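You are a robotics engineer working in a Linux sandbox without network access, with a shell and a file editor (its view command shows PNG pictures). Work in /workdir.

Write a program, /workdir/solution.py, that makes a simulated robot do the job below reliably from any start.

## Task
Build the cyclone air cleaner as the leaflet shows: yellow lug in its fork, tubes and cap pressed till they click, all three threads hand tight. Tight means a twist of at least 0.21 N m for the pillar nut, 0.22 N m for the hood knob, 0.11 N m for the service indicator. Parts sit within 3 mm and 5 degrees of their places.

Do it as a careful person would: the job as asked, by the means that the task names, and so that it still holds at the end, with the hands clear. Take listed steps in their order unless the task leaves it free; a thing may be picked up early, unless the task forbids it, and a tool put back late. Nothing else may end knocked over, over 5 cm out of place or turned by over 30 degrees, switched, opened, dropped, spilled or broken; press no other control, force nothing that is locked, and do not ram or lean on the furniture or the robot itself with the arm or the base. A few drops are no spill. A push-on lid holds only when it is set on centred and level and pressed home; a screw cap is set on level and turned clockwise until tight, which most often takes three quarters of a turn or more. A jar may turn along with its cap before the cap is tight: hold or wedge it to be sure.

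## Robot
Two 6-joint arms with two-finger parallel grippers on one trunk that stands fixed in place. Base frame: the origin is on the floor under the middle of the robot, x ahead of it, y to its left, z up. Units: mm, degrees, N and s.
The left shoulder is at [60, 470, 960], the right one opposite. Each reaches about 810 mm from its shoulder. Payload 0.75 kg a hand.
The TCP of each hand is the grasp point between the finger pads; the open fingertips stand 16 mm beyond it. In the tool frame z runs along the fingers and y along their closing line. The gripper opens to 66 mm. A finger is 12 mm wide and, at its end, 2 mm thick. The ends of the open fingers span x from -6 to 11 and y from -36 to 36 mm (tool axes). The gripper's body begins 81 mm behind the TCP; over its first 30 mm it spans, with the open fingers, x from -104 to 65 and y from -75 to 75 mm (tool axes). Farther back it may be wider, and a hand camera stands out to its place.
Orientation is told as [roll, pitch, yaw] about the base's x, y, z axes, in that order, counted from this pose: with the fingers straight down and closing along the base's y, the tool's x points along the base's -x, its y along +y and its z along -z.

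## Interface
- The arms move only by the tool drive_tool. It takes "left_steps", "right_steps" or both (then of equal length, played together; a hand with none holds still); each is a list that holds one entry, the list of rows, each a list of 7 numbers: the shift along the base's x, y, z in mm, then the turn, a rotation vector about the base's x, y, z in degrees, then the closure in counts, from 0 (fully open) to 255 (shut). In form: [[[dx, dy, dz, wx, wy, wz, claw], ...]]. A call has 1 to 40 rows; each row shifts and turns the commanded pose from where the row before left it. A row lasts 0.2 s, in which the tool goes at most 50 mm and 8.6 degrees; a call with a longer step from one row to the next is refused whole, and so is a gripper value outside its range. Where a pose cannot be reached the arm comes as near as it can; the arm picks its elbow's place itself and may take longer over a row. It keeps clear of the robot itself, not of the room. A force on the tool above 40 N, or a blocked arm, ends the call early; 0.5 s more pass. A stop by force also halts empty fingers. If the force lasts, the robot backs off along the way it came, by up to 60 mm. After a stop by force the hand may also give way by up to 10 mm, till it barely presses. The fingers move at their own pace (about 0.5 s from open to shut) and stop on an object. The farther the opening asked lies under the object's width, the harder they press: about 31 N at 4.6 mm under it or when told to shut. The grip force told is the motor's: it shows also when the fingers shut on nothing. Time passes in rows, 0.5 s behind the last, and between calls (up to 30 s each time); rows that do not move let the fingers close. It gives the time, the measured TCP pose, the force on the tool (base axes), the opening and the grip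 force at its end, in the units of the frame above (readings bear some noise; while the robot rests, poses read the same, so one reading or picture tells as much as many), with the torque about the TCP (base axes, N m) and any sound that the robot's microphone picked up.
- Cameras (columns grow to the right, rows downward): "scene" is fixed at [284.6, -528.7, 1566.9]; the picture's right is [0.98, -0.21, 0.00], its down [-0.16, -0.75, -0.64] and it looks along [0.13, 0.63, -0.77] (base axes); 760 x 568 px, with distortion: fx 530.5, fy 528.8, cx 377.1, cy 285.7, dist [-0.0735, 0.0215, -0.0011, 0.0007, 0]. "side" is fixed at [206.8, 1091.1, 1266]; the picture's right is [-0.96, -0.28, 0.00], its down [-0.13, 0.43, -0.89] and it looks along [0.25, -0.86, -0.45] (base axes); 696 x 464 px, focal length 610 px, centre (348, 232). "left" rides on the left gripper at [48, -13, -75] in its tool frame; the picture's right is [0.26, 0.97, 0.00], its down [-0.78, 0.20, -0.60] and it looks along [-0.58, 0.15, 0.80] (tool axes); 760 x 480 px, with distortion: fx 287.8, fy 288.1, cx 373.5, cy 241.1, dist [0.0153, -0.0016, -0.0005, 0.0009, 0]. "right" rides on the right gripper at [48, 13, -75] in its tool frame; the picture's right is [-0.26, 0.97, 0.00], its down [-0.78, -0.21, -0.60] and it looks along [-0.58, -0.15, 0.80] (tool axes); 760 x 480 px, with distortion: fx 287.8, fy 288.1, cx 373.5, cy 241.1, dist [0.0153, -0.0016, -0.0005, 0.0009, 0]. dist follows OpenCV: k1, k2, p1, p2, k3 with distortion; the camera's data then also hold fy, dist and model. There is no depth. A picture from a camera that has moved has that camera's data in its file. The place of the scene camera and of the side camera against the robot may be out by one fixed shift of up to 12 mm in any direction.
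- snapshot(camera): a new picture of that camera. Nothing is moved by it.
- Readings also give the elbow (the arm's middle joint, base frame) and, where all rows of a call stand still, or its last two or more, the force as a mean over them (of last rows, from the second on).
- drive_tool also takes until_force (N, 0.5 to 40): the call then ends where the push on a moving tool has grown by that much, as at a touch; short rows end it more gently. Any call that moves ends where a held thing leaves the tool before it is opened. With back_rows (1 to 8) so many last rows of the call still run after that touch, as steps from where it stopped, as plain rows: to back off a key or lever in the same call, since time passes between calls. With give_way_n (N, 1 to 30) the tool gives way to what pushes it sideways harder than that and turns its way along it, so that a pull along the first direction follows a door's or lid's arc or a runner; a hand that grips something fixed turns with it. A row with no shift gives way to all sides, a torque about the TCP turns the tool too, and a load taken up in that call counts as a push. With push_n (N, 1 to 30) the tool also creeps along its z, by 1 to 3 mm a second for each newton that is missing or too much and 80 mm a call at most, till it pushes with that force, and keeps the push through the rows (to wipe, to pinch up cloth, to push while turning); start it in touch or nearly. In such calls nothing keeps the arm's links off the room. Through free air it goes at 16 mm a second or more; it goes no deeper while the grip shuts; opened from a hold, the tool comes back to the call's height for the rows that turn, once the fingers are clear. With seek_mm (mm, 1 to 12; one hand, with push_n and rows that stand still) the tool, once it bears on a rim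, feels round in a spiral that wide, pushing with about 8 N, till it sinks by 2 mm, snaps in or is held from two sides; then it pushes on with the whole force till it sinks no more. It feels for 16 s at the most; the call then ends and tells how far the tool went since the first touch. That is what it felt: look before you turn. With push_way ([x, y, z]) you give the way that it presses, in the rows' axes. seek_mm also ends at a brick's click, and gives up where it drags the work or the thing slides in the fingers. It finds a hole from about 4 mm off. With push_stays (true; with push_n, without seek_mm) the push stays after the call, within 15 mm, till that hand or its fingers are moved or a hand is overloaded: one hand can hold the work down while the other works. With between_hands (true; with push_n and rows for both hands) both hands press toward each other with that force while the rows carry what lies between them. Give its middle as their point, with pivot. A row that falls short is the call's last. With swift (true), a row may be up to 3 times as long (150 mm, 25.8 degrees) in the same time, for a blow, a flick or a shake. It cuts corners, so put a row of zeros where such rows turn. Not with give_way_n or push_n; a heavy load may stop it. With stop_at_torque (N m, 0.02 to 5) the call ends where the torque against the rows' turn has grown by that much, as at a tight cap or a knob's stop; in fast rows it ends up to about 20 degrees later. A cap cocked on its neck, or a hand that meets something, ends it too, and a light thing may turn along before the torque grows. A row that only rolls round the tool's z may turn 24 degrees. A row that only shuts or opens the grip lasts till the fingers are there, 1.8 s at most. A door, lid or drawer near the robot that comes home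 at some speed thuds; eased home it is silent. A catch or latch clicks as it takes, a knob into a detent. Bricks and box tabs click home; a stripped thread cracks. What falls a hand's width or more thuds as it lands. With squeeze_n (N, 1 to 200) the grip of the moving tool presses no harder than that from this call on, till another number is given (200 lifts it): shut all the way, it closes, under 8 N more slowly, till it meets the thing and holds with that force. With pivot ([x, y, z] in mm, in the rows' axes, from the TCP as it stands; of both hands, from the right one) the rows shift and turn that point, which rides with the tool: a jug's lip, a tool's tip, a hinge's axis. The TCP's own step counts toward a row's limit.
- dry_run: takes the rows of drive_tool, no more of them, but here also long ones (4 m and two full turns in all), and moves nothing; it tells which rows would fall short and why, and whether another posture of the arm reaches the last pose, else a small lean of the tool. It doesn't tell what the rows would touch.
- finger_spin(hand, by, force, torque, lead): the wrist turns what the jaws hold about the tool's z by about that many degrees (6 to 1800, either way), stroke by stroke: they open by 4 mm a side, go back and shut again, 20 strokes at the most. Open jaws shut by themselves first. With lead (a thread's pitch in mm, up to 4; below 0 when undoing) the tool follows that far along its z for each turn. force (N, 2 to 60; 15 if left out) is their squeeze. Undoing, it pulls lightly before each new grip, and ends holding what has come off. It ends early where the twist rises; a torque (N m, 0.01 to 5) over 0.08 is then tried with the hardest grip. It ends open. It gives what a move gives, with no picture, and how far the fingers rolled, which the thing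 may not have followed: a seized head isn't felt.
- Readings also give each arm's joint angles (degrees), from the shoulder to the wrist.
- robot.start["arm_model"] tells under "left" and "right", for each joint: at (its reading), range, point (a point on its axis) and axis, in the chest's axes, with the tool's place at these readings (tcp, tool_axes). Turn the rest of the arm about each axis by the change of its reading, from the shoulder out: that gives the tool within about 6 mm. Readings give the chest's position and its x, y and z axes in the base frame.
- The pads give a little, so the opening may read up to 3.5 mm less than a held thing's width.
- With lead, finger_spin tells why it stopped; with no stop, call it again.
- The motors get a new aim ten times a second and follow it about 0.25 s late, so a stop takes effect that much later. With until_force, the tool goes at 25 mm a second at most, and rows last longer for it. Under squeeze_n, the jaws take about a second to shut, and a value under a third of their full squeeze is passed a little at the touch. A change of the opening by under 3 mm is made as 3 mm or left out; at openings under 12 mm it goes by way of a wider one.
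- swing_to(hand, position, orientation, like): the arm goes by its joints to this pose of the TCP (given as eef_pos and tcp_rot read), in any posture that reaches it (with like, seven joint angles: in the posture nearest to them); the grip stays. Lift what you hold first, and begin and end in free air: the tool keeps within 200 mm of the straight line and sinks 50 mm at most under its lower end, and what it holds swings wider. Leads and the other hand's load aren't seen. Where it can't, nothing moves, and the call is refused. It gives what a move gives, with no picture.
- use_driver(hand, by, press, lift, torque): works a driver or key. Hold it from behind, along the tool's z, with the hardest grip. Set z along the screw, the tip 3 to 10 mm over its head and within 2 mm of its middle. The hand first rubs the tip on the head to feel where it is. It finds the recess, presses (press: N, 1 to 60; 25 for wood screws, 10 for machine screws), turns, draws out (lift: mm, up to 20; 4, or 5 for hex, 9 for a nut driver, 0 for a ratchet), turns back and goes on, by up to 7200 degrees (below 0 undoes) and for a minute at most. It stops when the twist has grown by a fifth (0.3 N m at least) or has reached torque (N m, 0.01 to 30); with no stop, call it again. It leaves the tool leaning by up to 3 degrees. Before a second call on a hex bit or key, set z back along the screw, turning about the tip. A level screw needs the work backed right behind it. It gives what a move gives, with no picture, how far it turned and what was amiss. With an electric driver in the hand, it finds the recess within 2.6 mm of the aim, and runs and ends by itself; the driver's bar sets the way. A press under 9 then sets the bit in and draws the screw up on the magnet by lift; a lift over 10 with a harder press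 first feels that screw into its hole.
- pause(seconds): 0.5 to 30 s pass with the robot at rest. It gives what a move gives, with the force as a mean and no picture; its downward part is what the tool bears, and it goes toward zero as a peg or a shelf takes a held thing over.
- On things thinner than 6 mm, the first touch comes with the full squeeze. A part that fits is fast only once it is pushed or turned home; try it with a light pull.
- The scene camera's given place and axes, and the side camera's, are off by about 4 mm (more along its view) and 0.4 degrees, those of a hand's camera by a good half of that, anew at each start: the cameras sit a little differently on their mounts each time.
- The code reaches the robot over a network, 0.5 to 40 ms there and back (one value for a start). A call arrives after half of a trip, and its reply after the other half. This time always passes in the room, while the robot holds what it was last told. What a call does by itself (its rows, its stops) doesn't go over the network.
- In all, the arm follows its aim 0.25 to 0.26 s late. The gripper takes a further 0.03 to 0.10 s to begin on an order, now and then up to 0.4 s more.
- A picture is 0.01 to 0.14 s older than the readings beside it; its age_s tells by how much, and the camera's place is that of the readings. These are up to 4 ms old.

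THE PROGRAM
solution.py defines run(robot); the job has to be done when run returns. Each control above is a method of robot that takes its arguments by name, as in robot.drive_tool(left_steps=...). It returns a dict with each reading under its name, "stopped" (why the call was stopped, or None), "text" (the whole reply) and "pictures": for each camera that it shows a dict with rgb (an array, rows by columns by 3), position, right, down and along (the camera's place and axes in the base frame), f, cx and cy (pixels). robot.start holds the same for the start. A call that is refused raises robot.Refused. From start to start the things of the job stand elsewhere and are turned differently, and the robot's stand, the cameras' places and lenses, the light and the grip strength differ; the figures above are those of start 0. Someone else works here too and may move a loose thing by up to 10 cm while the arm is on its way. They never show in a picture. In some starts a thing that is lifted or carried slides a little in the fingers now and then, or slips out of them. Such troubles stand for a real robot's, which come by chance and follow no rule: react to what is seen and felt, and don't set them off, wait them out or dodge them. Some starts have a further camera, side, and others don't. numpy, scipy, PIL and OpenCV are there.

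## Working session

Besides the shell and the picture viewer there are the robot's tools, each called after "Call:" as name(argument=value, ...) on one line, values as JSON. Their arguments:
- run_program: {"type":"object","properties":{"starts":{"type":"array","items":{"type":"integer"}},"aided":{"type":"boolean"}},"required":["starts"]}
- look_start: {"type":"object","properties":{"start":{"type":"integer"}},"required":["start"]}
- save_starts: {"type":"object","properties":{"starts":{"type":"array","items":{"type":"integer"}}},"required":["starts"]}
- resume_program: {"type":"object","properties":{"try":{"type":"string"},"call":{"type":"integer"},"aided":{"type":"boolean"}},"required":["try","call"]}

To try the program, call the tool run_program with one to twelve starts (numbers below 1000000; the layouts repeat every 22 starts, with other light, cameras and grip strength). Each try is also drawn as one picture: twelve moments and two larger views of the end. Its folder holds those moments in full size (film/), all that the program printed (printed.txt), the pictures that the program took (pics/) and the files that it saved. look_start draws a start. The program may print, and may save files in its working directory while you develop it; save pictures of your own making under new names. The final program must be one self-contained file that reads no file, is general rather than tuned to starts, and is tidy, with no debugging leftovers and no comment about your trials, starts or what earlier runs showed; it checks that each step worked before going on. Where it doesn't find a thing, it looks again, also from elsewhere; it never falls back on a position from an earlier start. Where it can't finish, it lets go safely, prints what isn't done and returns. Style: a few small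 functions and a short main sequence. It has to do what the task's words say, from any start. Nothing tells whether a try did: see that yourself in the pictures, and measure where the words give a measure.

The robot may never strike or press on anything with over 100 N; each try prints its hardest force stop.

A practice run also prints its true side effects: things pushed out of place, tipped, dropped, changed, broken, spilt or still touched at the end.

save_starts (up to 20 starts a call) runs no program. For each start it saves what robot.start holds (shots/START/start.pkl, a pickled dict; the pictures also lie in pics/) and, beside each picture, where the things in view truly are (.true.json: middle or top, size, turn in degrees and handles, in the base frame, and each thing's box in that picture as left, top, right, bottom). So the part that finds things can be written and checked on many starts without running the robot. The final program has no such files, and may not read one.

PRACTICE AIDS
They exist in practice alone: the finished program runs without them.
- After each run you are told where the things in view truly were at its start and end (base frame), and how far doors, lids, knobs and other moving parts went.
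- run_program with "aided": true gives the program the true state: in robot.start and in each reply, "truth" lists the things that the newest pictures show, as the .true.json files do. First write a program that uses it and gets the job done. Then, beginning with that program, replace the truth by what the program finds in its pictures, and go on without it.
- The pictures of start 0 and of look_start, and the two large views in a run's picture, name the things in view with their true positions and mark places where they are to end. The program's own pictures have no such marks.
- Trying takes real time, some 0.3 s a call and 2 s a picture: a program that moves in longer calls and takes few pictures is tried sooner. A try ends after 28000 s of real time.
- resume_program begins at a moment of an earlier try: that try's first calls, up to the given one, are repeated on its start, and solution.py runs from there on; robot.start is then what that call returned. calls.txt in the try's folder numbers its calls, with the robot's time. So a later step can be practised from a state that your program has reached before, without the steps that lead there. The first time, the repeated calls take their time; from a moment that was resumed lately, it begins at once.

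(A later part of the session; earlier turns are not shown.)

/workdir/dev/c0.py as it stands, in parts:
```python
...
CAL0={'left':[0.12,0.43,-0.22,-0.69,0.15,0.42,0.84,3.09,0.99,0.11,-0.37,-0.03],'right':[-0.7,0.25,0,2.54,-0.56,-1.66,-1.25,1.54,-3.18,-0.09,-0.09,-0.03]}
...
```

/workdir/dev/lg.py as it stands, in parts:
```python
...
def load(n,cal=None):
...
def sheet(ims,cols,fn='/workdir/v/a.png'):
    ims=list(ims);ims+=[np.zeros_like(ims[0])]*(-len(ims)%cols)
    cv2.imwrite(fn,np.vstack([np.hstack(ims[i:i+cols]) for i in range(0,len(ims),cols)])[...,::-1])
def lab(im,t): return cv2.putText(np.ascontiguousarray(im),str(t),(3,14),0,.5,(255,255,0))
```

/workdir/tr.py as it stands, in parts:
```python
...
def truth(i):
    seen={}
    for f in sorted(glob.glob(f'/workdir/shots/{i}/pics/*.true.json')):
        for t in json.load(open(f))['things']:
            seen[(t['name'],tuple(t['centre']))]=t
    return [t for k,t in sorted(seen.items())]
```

```bash
cd /workdir; ls; ls dev dev/src; cat dev/src/10_geometry.py
```

```text
dev
pics
runs
shots
solution.py
start0
tr.py
v
dev:
an1.py
c0.py
cam.py
col.py
fit1.py
fit2.py
fit3.py
fit4.py
kin.py
lg.py
meas.py
plot.py
selv.py
sfm.py
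src
x1.py
x2.py
x3.py
x4.py
x5.py
x6.py
xlib.py

dev/src:
10_geometry.py
"""Builds the cyclone air cleaner: survey the bench, then fetch, fit and check each part in the leaflet's order.

Lengths are in mm, angles in degrees, and poses are 4x4 matrices in the base frame.
"""
import itertools
from dataclasses import dataclass, field

import cv2
import numpy as np
from numpy.linalg import inv, norm
from scipy.optimize import least_squares
from scipy.spatial.transform import Rotation

UP = np.array([0.0, 0.0, 1.0])


class Trouble(Exception):
    """A step did not go as it should."""


# ---------------------------------------------------------------- poses

def shift(x, y=None, z=None):
    """Translation by a vector or by three numbers; like the turns below, it takes arrays too."""
    v = np.asarray(x, float) if y is None else np.stack(np.broadcast_arrays(x, y, z), -1)
    pose = np.tile(np.eye(4), v.shape[:-1] + (1, 1))
    pose[..., :3, 3] = v
    return pose


def turn(axis, angle):
    a = np.radians(angle)
    i, j = {"x": (1, 2), "y": (2, 0), "z": (0, 1)}[axis]
    pose = np.tile(np.eye(4), np.shape(a) + (1, 1))
    pose[..., i, i] = pose[..., j, j] = np.cos(a)
    pose[..., j, i], pose[..., i, j] = np.sin(a), -np.sin(a)
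    return pose


def twist(v):
    """The pose of three shifts and a rotation vector."""
    pose = shift(v[:3])
    pose[:3, :3] = cv2.Rodrigues(np.radians(np.array(v[3:], float)))[0]
    return pose


def between(a, b):
    """Shift and rotation vector, in base axes, that lead from pose a to pose b."""
    return np.r_[b[:3, 3] - a[:3, 3], Rotation.from_matrix(b[:3, :3] @ a[:3, :3].T).as_rotvec(degrees=True)]


def moved(pose, step):
    """The pose after such a shift and turn."""
    return shift(pose[:3, 3]) @ twist(step) @ shift(-pose[:3, 3]) @ pose


def apply(pose, points):
    return np.asarray(points) @ np.swapaxes(pose[..., :3, :3], -1, -2) + pose[..., None, :3, 3]


def unit(v):
    return v / (norm(v, axis=-1, keepdims=True) + 1e-9)


def bearing(v):
    return np.degrees(np.arctan2(v[..., 1], v[..., 0]))


def tilt(pose):
    return np.degrees(np.arccos(np.clip(pose[..., 2, 2], -1, 1)))


def wrap(angle):
    return (angle + 180) % 360 - 180


def grid(*axes):
    """All combinations of the given values, one to a row."""
    return np.stack(np.meshgrid(*axes, indexing="ij"), -1).reshape(-1, len(axes)).astype(float)


# ---------------------------------------------------------------- kinematics (side is -1 for left, 1 for right)

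DOWN = turn("y", 180)
UPPER_ARM, FOREARM, HAND = (59.55, 0, 300), 300, 199.8
REACH = 597
JOINT_LOW, JOINT_HIGH = np.array([[-100, -40, 15, -150, -98, -168], [100, 67, 165, 150, 121, 168]])


def shoulder(side):
    return np.array([60.0, -470.0 * side, 960.0])


def links(side, q):
    """Frames of the upper arm, the forearm, the wrist and the tool."""
    q = np.moveaxis(np.asarray(q, float), -1, 0)
    upper = shift(shoulder(side)) @ turn("z", side * q[0]) @ turn("y", q[1])
    fore = upper @ shift(UPPER_ARM) @ turn("y", q[2])
    wrist = fore @ shift(0, 0, FOREARM) @ turn("z", side * q[3]) @ turn("y", q[4])
    return upper, fore, wrist, wrist @ shift(0, 0, HAND) @ turn("z", side * q[5])


def forward(side, q):
    return links(side, q)[3]


def inverse(side, pose, bend=1, reach=REACH):
    """Joint angles for tool poses, with the wrist bent down (1) or up (-1), and whether the arm can take them."""
    wrist = pose[..., :3, 3] - HAND * pose[..., :3, 2] - shoulder(side)
    far, upper = norm(wrist, axis=-1), norm(UPPER_ARM)
    d = np.clip(far, 100, upper + FOREARM - 0.5)
    kink = np.arctan2(UPPER_ARM[0], UPPER_ARM[2])
    lift = np.arccos((upper ** 2 + d ** 2 - FOREARM ** 2) / (2 * upper * d))
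    q2 = np.degrees(np.arctan2(norm(wrist[..., :2], axis=-1), wrist[..., 2]) - lift - kink)
    q3 = np.degrees(np.arccos((d ** 2 - upper ** 2 - FOREARM ** 2) / (2 * upper * FOREARM)) + kink)
    m = turn("y", -q2 - q3) @ turn("z", -bearing(wrist)) @ pose
    q = np.stack([side * bearing(wrist), q2, q3, side * bearing(bend * m[..., :2, 2]), bend * tilt(m),
                  side * bearing(bend * m[..., 2, :2] * [-1, 1])], -1)
    return q, (far < reach) & ((q > JOINT_LOW) & (q < JOINT_HIGH)).all(-1) & (abs(q[..., 4]) > 14)


def jacobian(side, q):
    """Shift and turn of the tool for one degree of each joint."""
    upper, fore, wrist, tool = (frame[:3] for frame in links(side, q))
    axes = np.array([side * UP, upper[:, 1], fore[:, 1], side * fore[:, 2], wrist[:, 1], side * tool[:, 2]])
    levers = tool[:, 3] - np.array([frame[:, 3] for frame in (upper, upper, fore, wrist, wrist, wrist)])
    return np.vstack([np.radians(np.cross(axes, levers)).T, axes.T])


def outward(side, point, lean=0, roll=0, sway=0):
    """Tool pose at a point, the fingers leaning away from the shoulder and swaying sideways."""
    facing = turn("z", bearing(np.asarray(point) - shoulder(side)))
    return shift(point) @ facing @ turn("x", sway) @ turn("y", -lean) @ turn("z", roll) @ DOWN
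```

```bash
cd /workdir/dev; cat c0.py; echo ------; cat x5.py; echo ------; cat lg.py; echo -----; cat cam.py; echo ----; cat sfm.py
```

```text
import numpy as np, cv2, pickle
from scipy.spatial.transform import Rotation as Rot
np.set_printoptions(precision=2,suppress=True,linewidth=200)
DOWN=np.diag([-1.,1,-1])
def Ry(a): a=np.radians(a);c,s=np.cos(a),np.sin(a);return np.array([[c,0,s],[0,1,0],[-s,0,c]])
def Rz(a): a=np.radians(a);c,s=np.cos(a),np.sin(a);return np.array([[c,-s,0],[s,c,0],[0,0,1]])
def Rx(a): a=np.radians(a);c,s=np.cos(a),np.sin(a);return np.array([[1,0,0],[0,c,-s],[0,s,c]])
def rpy(a): return Rot.from_euler('xyz',a,degrees=True).as_matrix()@DOWN
def unrpy(R): return Rot.from_matrix(R@DOWN).as_euler('xyz',degrees=True)
def rv(R): return Rot.from_matrix(R).as_rotvec(degrees=True)
def vr(v): return Rot.from_rotvec(v,degrees=True).as_matrix()
norm=np.linalg.norm
SH={'left':np.array([60,470,960.]),'right':np.array([60,-470,960.])};SG={'left':-1,'right':1}
MOUNT={'left':vr([-31.174,-23.975,72.481]),'right':vr([-25.718,-33.359,100.843])}
def chain(h,q):
    s=SG[h];A0=Rz(s*q[0]);A=A0@Ry(q[1]);B=A@Ry(q[2]);C=B@Rz(s*q[3]);R=C@Ry(q[4])@Rz(s*q[5])
    e=SH[h]+A@[59.55,0,300];w=e+B[:,2]*300;t=w+R[:,2]*199.8
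    return t,R,np.array([s*A0[:,2],A[:,1],B[:,1],s*B[:,2],C[:,1],s*R[:,2]]),np.array([SH[h],SH[h],e,w,w,w])
def fk(h,q): return chain(h,q)[:2]
def jac(h,q):
    t,R,ax,pt=chain(h,q);return np.vstack([np.cross(ax,t-pt).T*np.pi/180,ax.T])
def grav(h,q):
    t,R,ax,pt=chain(h,q);e,w=pt[2],pt[3]
    ms=[(1,.8,(SH[h]+e)/2),(2,.7,(e+w)/2),(5,.9,w+R@[-5,0,90])]
    return sum((np.arange(6)<=k)*m*(np.cross(c-pt,[0,0,-9.81e-3])*ax).sum(1) for k,m,c in ms)
def ik(h,p,R,lim=True):
    s=SG[h];w=np.array(p)-R[:,2]*199.8-SH[h];d=norm(w);a=np.hypot(59.55,300);off=np.degrees(np.arctan2(59.55,300))
    if d>602 or d<150: return None
    q1=np.degrees(np.arctan2(w[1],w[0]));bend=np.degrees(np.arccos((d*d-a*a-9e4)/(600*a)))
    q2=np.degrees(np.arctan2(np.hypot(w[0],w[1]),w[2])-np.arccos((a*a+d*d-9e4)/(2*a*d)))-off;q3=bend+off
    M=(Rz(q1)@Ry(q2+q3)).T@R
    q=np.array([s*q1,q2,q3,s*np.degrees(np.arctan2(M[1,2],M[0,2])),np.degrees(np.arccos(M[2,2])),s*np.degrees(np.arctan2(M[2,1],-M[2,0]))])
    if lim and (q[1]>69 or q[4]>124 or abs(q[5])>172): return None
    return q
def band(h,q):
    t=grav(h,q)
    return t*[0,.15,.135,1.5,.7,0],np.array([.22,0,0,.2,.3,.3])+abs(t)*[0,.1,.15,0,0,0]
LOG=[];MOV=[]
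def save(): pickle.dump(LOG,open('log.pkl','wb'));pickle.dump(MOV,open('mov.pkl','wb'))
class Arm:
    def __init__(s,robot,n,cal=np.zeros(12)):
        s.r=robot;s.n=n;s.cal=np.array(cal,float);s.off=s.cal[:6];s.claw=0;s.take(robot.start);s.aim=s.q.copy();s.res=np.zeros((3,6))
    def take(s,r):
        s.last=r;q=np.delete(r[s.n+'_joint angles'],2);t,R=fk(s.n,q)
        w=np.array([1,1,1,2,2,2.]);e=np.r_[r[s.n+'_eef_pos']-t,rv(rpy(r[s.n+'_tcp_rot'])@R.T)]
        s.q=q+np.linalg.lstsq(np.vstack([jac(s.n,q)*w[:,None],2*np.eye(6)]),np.r_[e*w,np.zeros(6)],rcond=None)[0]
        s.p,s.R=fk(s.n,s.q+s.off);s.gap=r[s.n+'_finger_gap'];s.F=np.array(r.get(s.n+'_mean force',r[s.n+'_wrist_force']))
        return r
    def swing(s,p,R):
        q=ik(s.n,p,R)-s.off;q-=band(s.n,q)[0];t,R=fk(s.n,q)
        s.take(s.r.swing_to(hand=s.n,position=t.tolist(),orientation=unrpy(R).tolist(),like=np.insert(q,2,0).tolist()));s.aim=q
    def send(s,aims,**k):
        rows=[];t0,R0=fk(s.n,s.aim)
        for a in aims:
            t,R=fk(s.n,a);rows.append([*(t-t0).tolist(),*rv(R@R0.T).tolist(),s.claw]);t0,R0=t,R
        q0=s.q;a0=s.aim
        for i in range(0,len(rows),40): r=s.take(s.r.drive_tool(**{s.n+'_steps':[rows[i:i+40]]},**k))
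        s.aim=aims[-1];MOV.append((s.n,q0,a0,s.q,s.aim,len(aims),{k:v for k,v in r.items() if k not in('pictures','truth')}))
        ex=extra(r)
        if ex: print('   !',s.n,ex)
        return r
    def go(s,p,R=None,step=30,F=(0,0,0),rest=0,**k):
        R=s.R if R is None else R;p=np.array(p,float);w=rv(R@s.R.T)
        n=int(max(1,np.ceil(norm(p-s.p)/step),np.ceil(norm(w)/5)));aims=[];q=s.q;bias=s.aim-s.q;d=np.zeros(6,int);q0=q
        for i in range(1,n+1):
            q2=ik(s.n,s.p+(p-s.p)*i/n,vr(w*i/n)@s.R,False)-s.off
            mv=abs(q2-q)>[.04,.04,.06,.15,.1,.3];d=np.where(mv,np.sign(q2-q),d).astype(int)
            c,hw=band(s.n,q2);bias=np.where(d!=0,-c+d*hw+s.res[d,range(6)],bias);aims.append(q2+bias);q=q2
        r=s.send(aims+aims[-1:]*rest,**k)
        s.res[d,range(6)]+=np.clip(.6*(q-s.q),-.3,.3)*(d!=0)
        return r
    def fine(s,p,R=None,tol=.7,step=30):
        R=s.R if R is None else R;es=[]
        for i in range(8):
            s.go(p,R,step);es.append(norm(s.p-p))
            if es[-1]<tol: break
        return np.array(es),norm(rv(R@s.R.T))
    def grip(s,c,**k): s.claw=c;return s.send([s.aim],**k)
    def snap(s,tag='',cam=None):
        s.take(s.r.pause(seconds=.5))
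        r=s.r.snapshot(camera=cam or s.n);r['tag']=tag;r['cam']=cam or s.n;r['state']={k:v for k,v in s.last.items() if k not in('pictures','truth')};r['cq']=s.aim;r['q']=s.q;r['tcp']=(s.p,s.R)
        r['pose']=(s.p+s.R@([48,13*SG[s.n],-75]+s.cal[6:9]),s.R@vr(s.cal[9:12])@MOUNT[s.n]);LOG.append(r);return r
def extra(r):
    std=('eef_pos','tcp_rot','wrist_force','moment','finger_gap','grasp_force','joint angles','elbow','mean force','z of')
    return {k:v for k,v in r.items() if v is not None and not k.endswith(std) and k not in('text','time','pictures','truth','chest position','chest axes')}
CAL0={'left':[0.12,0.43,-0.22,-0.69,0.15,0.42,0.84,3.09,0.99,0.11,-0.37,-0.03],'right':[-0.7,0.25,0,2.54,-0.56,-1.66,-1.25,1.54,-3.18,-0.09,-0.09,-0.03]}
def radial(h,p,lean=0,roll=0,side=0):
    d=np.array(p)-SH[h];return Rz(np.degrees(np.arctan2(d[1],d[0])))@Rx(side)@Ry(-lean)@Rz(roll)@DOWN
------
def st(A,t=''): print(t,'t',A.last['time'],'p',A.p,'tilt',(A.R[:2,2]*57.3),'lag',A.q-A.aim,'F',A.F,'M',A.last[A.n+'_moment'],'gap',A.gap,A.last[A.n+'_grasp_force'])
def tr(A,*names):
    r=A.r.snapshot(camera='side' if A.n=='left' else 'scene')
    for t in r['truth']:
        if any(n in t['name'] for n in names): print('   TRUE',t['name'],t['centre'],t['yaw'],t['tilt'],t['foot_top_z'])
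------
from c0 import *
from cam import K,D,ray,onz,proj,tri
import glob
def load(n,cal=None):
    L=pickle.load(open(glob.glob(f'/workdir/runs/{n}*/log.pkl')[0],'rb'));P=[]
    for r in L:
        p=dict(r['pictures'][r['cam']])
        if cal:
            h=r['cam'];c=np.array(cal[h]);t,R=r['tcp']=fk(h,r['q']+c[:6]);r['pose']=(t+R@([48,13*SG[h],-75]+c[6:9]),R@vr(c[9:12])@MOUNT[h])
        if r['cam'] in SH: p['position']=r['pose'][0];p['right'],p['down'],p['along']=r['pose'][1].T
        p['tag']=r['tag'];p['tcp']=r['tcp'];p['state']=r['state'];p['cam']=r['cam'];p['truth']=r.get('truth');P.append(p)
    return P
def zoom(p,c,half,n=380):
    """virtual upright pinhole view centred on c"""
    z=np.array(c)-p['position'];d=norm(z);z=z/d;x=np.cross(z,[0,0,1]);x/=norm(x);y=np.cross(z,x)
    v=dict(position=p['position'],right=x,down=y,along=z,f=n/2*d/half,cx=n/2,cy=n/2)
    uv=np.mgrid[:n,:n][::-1].reshape(2,-1).T;m=proj(p,p['position']+ray(v,uv)*100).reshape(n,n,2).astype(np.float32)
    v['rgb']=cv2.remap(p['rgb'],m,None,cv2.INTER_CUBIC);return v
def sheet(ims,cols,fn='/workdir/v/a.png'):
    ims=list(ims);ims+=[np.zeros_like(ims[0])]*(-len(ims)%cols)
    cv2.imwrite(fn,np.vstack([np.hstack(ims[i:i+cols]) for i in range(0,len(ims),cols)])[...,::-1])
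def lab(im,t): return cv2.putText(np.ascontiguousarray(im),str(t),(3,14),0,.5,(255,255,0))
-----
import numpy as np, cv2, json, pickle
def K(p): return np.array([[p['f'],0,p['cx']],[0,p.get('fy',p['f']),p['cy']],[0,0,1.]])
def D(p): return np.array(p.get('dist',np.zeros(5)),float)
def Rc(p): return np.array([p['right'],p['down'],p['along']],float).T
def ray(p,uv):
    n=cv2.undistortPoints(np.array(uv,float).reshape(-1,1,2),K(p),D(p)).reshape(-1,2)
    d=np.c_[n,np.ones(len(n))]@Rc(p).T
    return d/np.linalg.norm(d,axis=1)[:,None]
def onz(p,uv,z):
    d=ray(p,uv);o=np.array(p['position'],float)
    return o+d*((z-o[2])/d[:,2])[:,None]
def proj(p,X):
    Xc=(np.array(X,float).reshape(-1,3)-np.array(p['position']))@Rc(p)
    return cv2.projectPoints(Xc,np.zeros(3),np.zeros(3),K(p),D(p))[0].reshape(-1,2)
def tri(obs):
    A=np.zeros((3,3));b=np.zeros(3)
    for p,uv in obs:
        d=ray(p,uv)[0];M=np.eye(3)-np.outer(d,d);A+=M;b+=M@np.array(p['position'])
    return np.linalg.solve(A,b)
----
import sys,pickle,numpy as np,cv2,time
from cam import *
from xlib import *
np.set_printoptions(precision=2,suppress=True,linewidth=200)
def masks(L):
    M={}
    for h in('left','right'):
        a=np.array([cv2.blur(r['pictures'][h]['rgb'][...,1],(3,3)) for r in L if r['cam']==h])
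        if not len(a): continue
        m=(np.percentile(a,80,axis=0)<58).astype(np.uint8)
        M[h]=1-cv2.dilate(m,np.ones((15,15),np.uint8))
    return M
def feats(p,m):
    g=cv2.cvtColor(p['rgb'],cv2.COLOR_RGB2GRAY)
    s=cv2.SIFT_create(1500,contrastThreshold=0.008,enable_precise_upscale=True)
    k,d=s.detectAndCompute(g,m)
    d=np.sqrt(d/d.sum(1,keepdims=True))
    return np.array([x.pt for x in k]),d
def tracks(P,F):
    par={}
    def find(a):
        while par.setdefault(a,a)!=a: par[a]=par[par[a]];a=par[a]
        return a
    N=[cv2.undistortPoints(f[0].reshape(-1,1,2),K(p),D(p)).reshape(-1,2) for p,f in zip(P,F)]
    W=[ray(p,f[0]) for p,f in zip(P,F)]
    pairs=[]
    for i in range(len(P)):
        for j in range(i):
            S=F[i][1]@F[j][1].T;b=S.argmax(1);s=np.partition(S,-2,axis=1)[:,-2:]
            ok=(np.sqrt(np.maximum(2-2*s[:,1],0))<.8*np.sqrt(2-2*s[:,0]))&(S.argmax(0)[b]==np.arange(len(b)))
            a=np.flatnonzero(ok);b=b[ok]
            t=P[i]['position']-P[j]['position'];t=t/np.linalg.norm(t)
            ok=abs(np.cross(W[i][a],W[j][b])@t)<.15;a,b=a[ok],b[ok]
            if len(a)<25: continue
            E,m=cv2.findEssentialMat(N[i][a],N[j][b],np.eye(3),cv2.RANSAC,.999,1./288)
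            m=m.ravel()>0
            if m.sum()<22: continue
            pairs.append((i,j,N[i][a[m]],N[j][b[m]]))
    return pairs
if __name__=='__main__':
    L=pickle.load(open(sys.argv[1]+'/log.pkl','rb'))
    M=masks(L);cv2.imwrite('../v/a.png',np.hstack(list(M.values()))*255)
    P=[r['pictures'][r['cam']] for r in L]
    F=[feats(p,M[r['cam']]) for p,r in zip(P,L)]
    print([len(f[0]) for f in F])
    pr=tracks(P,F);print(len(pr),sum(len(x[2]) for x in pr))
    c=np.zeros(len(P),int)
    for i,j,a,b in pr: c[i]+=len(a);c[j]+=len(a)
    print(c)
    pickle.dump(pr,open(sys.argv[1]+'/pairs.pkl','wb'))
```

```bash
cd /workdir/dev; cat fit4.py; echo -----; cat ../tr.py; python -c "
import sys;sys.path.insert(0,'/workdir')
from tr import truth
for t in truth(0): print(t)
"; ls ../runs
```

```text
import sys,os
from c0 import *
from cam import *
import sfm
from scipy.optimize import least_squares
L=[r for d in sys.argv[1:] for r in pickle.load(open(f'../runs/{d}/log.pkl','rb')) if r['tag']!='fing']
H=[r['cam'] for r in L];P=[r['pictures'][r['cam']] for r in L]
fn='/tmp/pairs_'+'_'.join(sys.argv[1:])+'.pkl'
if not os.path.exists(fn):
    M=sfm.masks(L);F=[sfm.feats(p,M[h]) for p,h in zip(P,H)];pickle.dump(sfm.tracks(P,F),open(fn,'wb'))
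pr=pickle.load(open(fn,'rb'))
class Fake: pass
Q=[]
for r in L:
    f=Fake();f.start=r['state'];Q.append(Arm(f,r['cam']).q)
Q=np.array(Q);TAU=np.array([grav(h,q) for h,q in zip(H,Q)]);LAG=np.array([(q-r['cq']-band(h,q)[0])/band(h,q)[1] for h,q,r in zip(H,Q,L)])
pr=[(i,j,a[::max(1,len(a)//40)],b[::max(1,len(a)//40)]) for i,j,a,b in pr if norm(P[i]['position']-P[j]['position'])>10]
I=np.concatenate([[i]*len(a) for i,j,a,b in pr]);J=np.concatenate([[j]*len(a) for i,j,a,b in pr])
A=np.vstack([np.c_[a,np.ones(len(a))] for i,j,a,b in pr]);B=np.vstack([np.c_[b,np.ones(len(a))] for i,j,a,b in pr]);print(len(pr),len(I))
G=dict(off=[3]*6,mt=[3]*3,mr=[.3]*3,flex=[1]*6,back=[.5]*6,lag=[.5]*6,bt=[5]*3,br=[1]*2,ln=[5]*5,gain=[2]*6,foc=[1]*3)
sl={};k=0
for n,v in G.items(): sl[n]=slice(k,k+len(v));k+=len(v)
N=k;hi=np.array([h=='right' for h in H]).astype(int)
def poses(x):
    C=[];Rr=[]
    for k,(h,q) in enumerate(zip(H,Q)):
        y=x.reshape(2,-1)[hi[k]];g=lambda n:y[sl[n]];s=SG[h]
        q=q+g('off')+g('flex')*TAU[k]+g('back')*np.tanh(TAU[k]/.02)+g('lag')*np.clip(LAG[k],-1,1)+g('gain')*(q-[30,30,70,0,80,0])/100
        A=Rx(g('br')[0])@Ry(g('br')[1])@Rz(s*q[0])@Ry(q[1]);B=A@Ry(q[2]);R=B@Rz(s*q[3])@Ry(q[4])@Rz(s*q[5]);l=g('ln')
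        t=SH[h]+g('bt')+A@[59.55,l[3],300+l[0]]+B[:,2]*(300+l[1])+R[:,2]*199.8
        C.append(t+R@([48,13*s,-75]+g('mt')));Rr.append(R@MR[hi[k]]@MOUNT[h])
    return np.array(C),np.array(Rr)
def rays(x):
    global MR
    y=x.reshape(2,-1);MR=[vr(v[sl['mr']]) for v in y]
    C,R=poses(x);fo=y[:,sl['foc']]/100
    adj=lambda A,I:A+np.c_[fo[hi[I],1:],fo[hi[I],0]]
    return C,R,np.einsum('nij,nj->ni',R[I],adj(A,I)),np.einsum('nij,nj->ni',R[J],adj(B,J))
def res(x):
    C,R,a,b=rays(x);t=C[I]-C[J]
    la=np.cross(t,b);lb=np.cross(t,a);e=(a*la).sum(1)
    la=np.einsum('nji,nj->ni',R[I],la)[:,:2];lb=np.einsum('nji,nj->ni',R[J],lb)[:,:2]
    return 288*e/np.sqrt((la**2).sum(1)+(lb**2).sum(1))
col=np.array([P[i]['rgb'][int(np.clip(a[1]*288+241,0,479)),int(np.clip(a[0]*288+373,0,759))] for i,a in zip(I,A)]).astype(float)
green=(col[:,1]>1.3*col[:,0])&(col[:,1]>col[:,2])&(col[:,1]>80)
def table(x):
    C,R,a,b=rays(x);t=C[J]-C[I];n=np.cross(a,b);s=(np.cross(t,b)*n).sum(1)/(n*n).sum(1);X=C[I]+a*s[:,None]
    ok=green&(abs(res(x))<1)&(abs(X[:,2]-740)<12)&(norm(n,axis=1)/norm(a,axis=1)/norm(b,axis=1)>.25)
    return [(int(m.sum()),np.percentile(X[m,2],[25,50,75]).round(1).tolist()) for m in(ok&(hi[I]==0)&(hi[J]==0),ok&(hi[I]==1)&(hi[J]==1)) if m.any()]
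def fit(names,x,fs=.5):
    m=np.zeros(N,bool);sig=np.tile(np.concatenate(list(G.values())),2)
    for n in names: m[sl[n]]=True
    m=np.tile(m,2);x=x*m
    def f(v):
        x[m]=v;r=res(x);return np.r_[np.sign(r)*fs*np.sqrt(np.log1p((r/fs)**2)),.5*v/sig[m]]
    o=least_squares(f,x[m].copy(),x_scale=sig[m],max_nfev=12);x[m]=o.x
    print(names,'cost',round(o.cost,1),'med',np.median(abs(res(x))).round(3),'table',table(x))
    for y in x.reshape(2,-1): print('    ',*[y[sl[n]] for n in names])
    return x
if __name__=='__main__':
    base=['off','mt','mr'];x=fit(base,np.zeros(2*N),3);x=fit(base,x)
    for e in(['flex'],['back'],['lag'],['bt','br'],['ln'],['gain'],['foc']): fit(base+e,x)
-----
import json,glob
def truth(i):
    seen={}
    for f in sorted(glob.glob(f'/workdir/shots/{i}/pics/*.true.json')):
        for t in json.load(open(f))['things']:
            seen[(t['name'],tuple(t['centre']))]=t
    return [t for k,t in sorted(seen.items())]
{'name': 'cleaner canister', 'centre': [602.0, 262.0, 794.0], 'size': [280.0, 156.0, 108.0], 'yaw': 57.0, 'tilt': 0, 'foot_top_z': [740.0, 848.0], 'box': [171, 199, 350, 310]}
{'name': 'cyclone head', 'centre': [647.0, 532.0, 786.0], 'size': [140.0, 150.0, 92.0], 'yaw': -97.0, 'tilt': 0, 'foot_top_z': [740.0, 832.0], 'box': [84, 289, 200, 385]}
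{'name': 'hood knob', 'centre': [505.0, -251.0, 751.0], 'size': [36.0, 36.0, 22.0], 'yaw': 6.0, 'tilt': 0, 'foot_top_z': [740.0, 762.0], 'box': [379, 155, 395, 168]}
{'name': 'main element', 'centre': [487.0, 630.0, 782.0], 'size': [104.0, 104.0, 84.0], 'yaw': 91.0, 'tilt': 0, 'foot_top_z': [740.0, 824.0], 'box': [170, 355, 271, 464]}
{'name': 'pillar nut', 'centre': [621.0, -179.0, 751.0], 'size': [30.0, 30.0, 107.0], 'yaw': -130.0, 'tilt': 97, 'foot_top_z': [725.0, 776.0], 'box': [320, 161, 349, 178]}
{'name': 'rain hood', 'centre': [607.0, -1.0, 758.0], 'size': [164.0, 164.0, 36.0], 'yaw': -87.0, 'tilt': 0, 'foot_top_z': [740.0, 776.0], 'box': [272, 182, 351, 219]}
{'name': 'safety element', 'centre': [514.0, 507.0, 769.0], 'size': [52.0, 52.0, 58.0], 'yaw': -169.0, 'tilt': 0, 'foot_top_z': [740.0, 798.0], 'box': [225, 312, 269, 368]}
{'name': 'sealing washer', 'centre': [394.0, -118.0, 765.0], 'size': [30.0, 30.0, 5.0], 'yaw': -81.0, 'tilt': 17, 'foot_top_z': [756.0, 773.0], 'box': [417, 179, 431, 183]}
{'name': 'service indicator', 'centre': [330.0, -194.0, 754.0], 'size': [28.0, 28.0, 47.0], 'yaw': 91.0, 'tilt': 90, 'foot_top_z': [740.0, 768.0], 'box': [451, 167, 466, 184]}
{'name': 'swirl tube', 'centre': [346.0, 214.0, 752.0], 'size': [27.0, 27.0, 46.0], 'yaw': -68.0, 'tilt': 90, 'foot_top_z': [735.0, 770.0], 'box': [401, 255, 432, 273]}
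{'name': 'swirl tube', 'centre': [346.0, 328.0, 752.0], 'size': [27.0, 27.0, 46.0], 'yaw': -101.0, 'tilt': 90, 'foot_top_z': [735.0, 770.0], 'box': [385, 288, 419, 311]}
{'name': 'swirl tube', 'centre': [366.0, 115.0, 752.0], 'size': [27.0, 27.0, 46.0], 'yaw': 45.0, 'tilt': 90, 'foot_top_z': [735.0, 770.0], 'box': [404, 226, 430, 248]}
{'name': 'swirl tube', 'centre': [394.0, 286.0, 753.0], 'size': [27.0, 27.0, 46.0], 'yaw': 44.0, 'tilt': 90, 'foot_top_z': [740.0, 767.0], 'box': [363, 269, 395, 294]}
{'name': 'swirl tube', 'centre': [409.0, 343.0, 752.0], 'size': [27.0, 27.0, 46.0], 'yaw': -57.0, 'tilt': 90, 'foot_top_z': [735.0, 770.0], 'box': [342, 289, 376, 310]}
{'name': 'swirl tube', 'centre': [422.0, 236.0, 753.0], 'size': [27.0, 27.0, 46.0], 'yaw': 178.0, 'tilt': 90, 'foot_top_z': [740.0, 767.0], 'box': [360, 249, 378, 273]}
{'name': 'transit cap', 'centre': [397.0, -257.0, 747.0], 'size': [49.0, 49.0, 15.0], 'yaw': 86.0, 'tilt': 0, 'foot_top_z': [740.0, 755.0], 'box': [422, 160, 444, 173]}
003_start0
004_start0
005_start0
006_start0
006_start1
007_start0
```

View /workdir/start0/pics/000_scene.png

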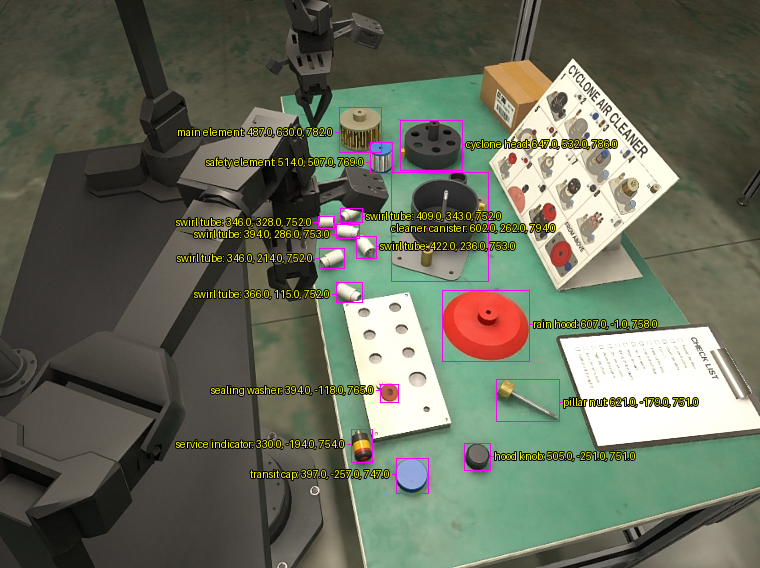

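```bash
cd /workdir/dev; cat x6.py | head -80; python - <<'E'
import pickle,glob
M=pickle.load(open(glob.glob('/workdir/runs/007*/mov.pkl')[0],'rb'))
print(M[-1][-1])
s=pickle.load(open('/workdir/shots/0/start.pkl','rb'))
print(s.keys()); print({k:v for k,v in s['pictures']['left'].items() if k!='rgb'})
E
```

```text
def run(robot):
    L=Arm(robot,'left',CAL0['left']);R=Arm(robot,'right',CAL0['right'])
    R.swing([330,-330,1000],rpy([0,0,20]))
    for A,c in((L,[370,480]),(R,[570,-310])):
        Rm=radial(A.n,[*c,0]);A.swing([*c,850],Rm);A.grip(235);A.fine([*c,765],Rm);st(A)
        for z in list(range(762,744,-3))+[738,730,722,714,706]:
            q=ik(A.n,[*c,z],Rm)-A.off
            if z==762: A.go([*c,z],Rm);b=A.aim-q
            else: A.send([q+b]*3)
            st(A,z)
        A.snap('press')
        A.send([ik(A.n,[*c,z],Rm)-A.off+b for z in(730,755,780,800)]);st(A)
        r=A.take(robot.drive_tool(**{A.n+'_steps':[[[0,0,-5,0,0,0,235]]*14]},until_force=5));print(extra(r));st(A,'until')
        r=A.take(robot.drive_tool(**{A.n+'_steps':[[[0,0,0,0,0,0,235]]*10]},push_n=15));print(extra(r));st(A,'push')
        r=A.take(robot.pause(seconds=1));st(A,'after')
        r=A.take(robot.drive_tool(**{A.n+'_steps':[[[0,0,10,0,0,0,235]]*4]}));st(A,'up40')
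        A.swing([*c,900],Rm)
    c=np.array([599,265.4,0]);u=np.array([-.94,.35,0]);g=c+68*u
    Rm=radial('left',g,0,90);L.grip(150);L.swing(g+[0,0,900],Rm);L.fine(g+[0,0,850],Rm,1.5);L.fine(g+[0,0,812],Rm,1.5);L.grip(255);st(L,'grasp')
    for z in(2,4,7,10,15,20): L.go(g+[0,0,812+z],Rm,rest=2);st(L,z)
    tr(L,'canister')
    L.go(g+[0,0,812],Rm);st(L);tr(L,'canister')
    for k in range(1,7): L.go(g+[0,10*k,812],Rm,rest=2);st(L,k)
    tr(L,'canister')
    L.grip(150);L.go(L.p+[0,0,60],Rm);tr(L,'canister')
    save()Traceback (most recent call last):
  File "<stdin>", line 2, in <module>
IndexError: list index out of range
```

```bash
cd /workdir/dev; python - <<'E'
from lg import *
P=load('005',CAL0)
sheet([cv2.resize(lab(P[i]['rgb'].copy(),i),None,fx=.66,fy=.66,interpolation=cv2.INTER_AREA) for i in (0,4,8,12,14,20,24,28,32)],3)
E
```

```text
(no output)
```

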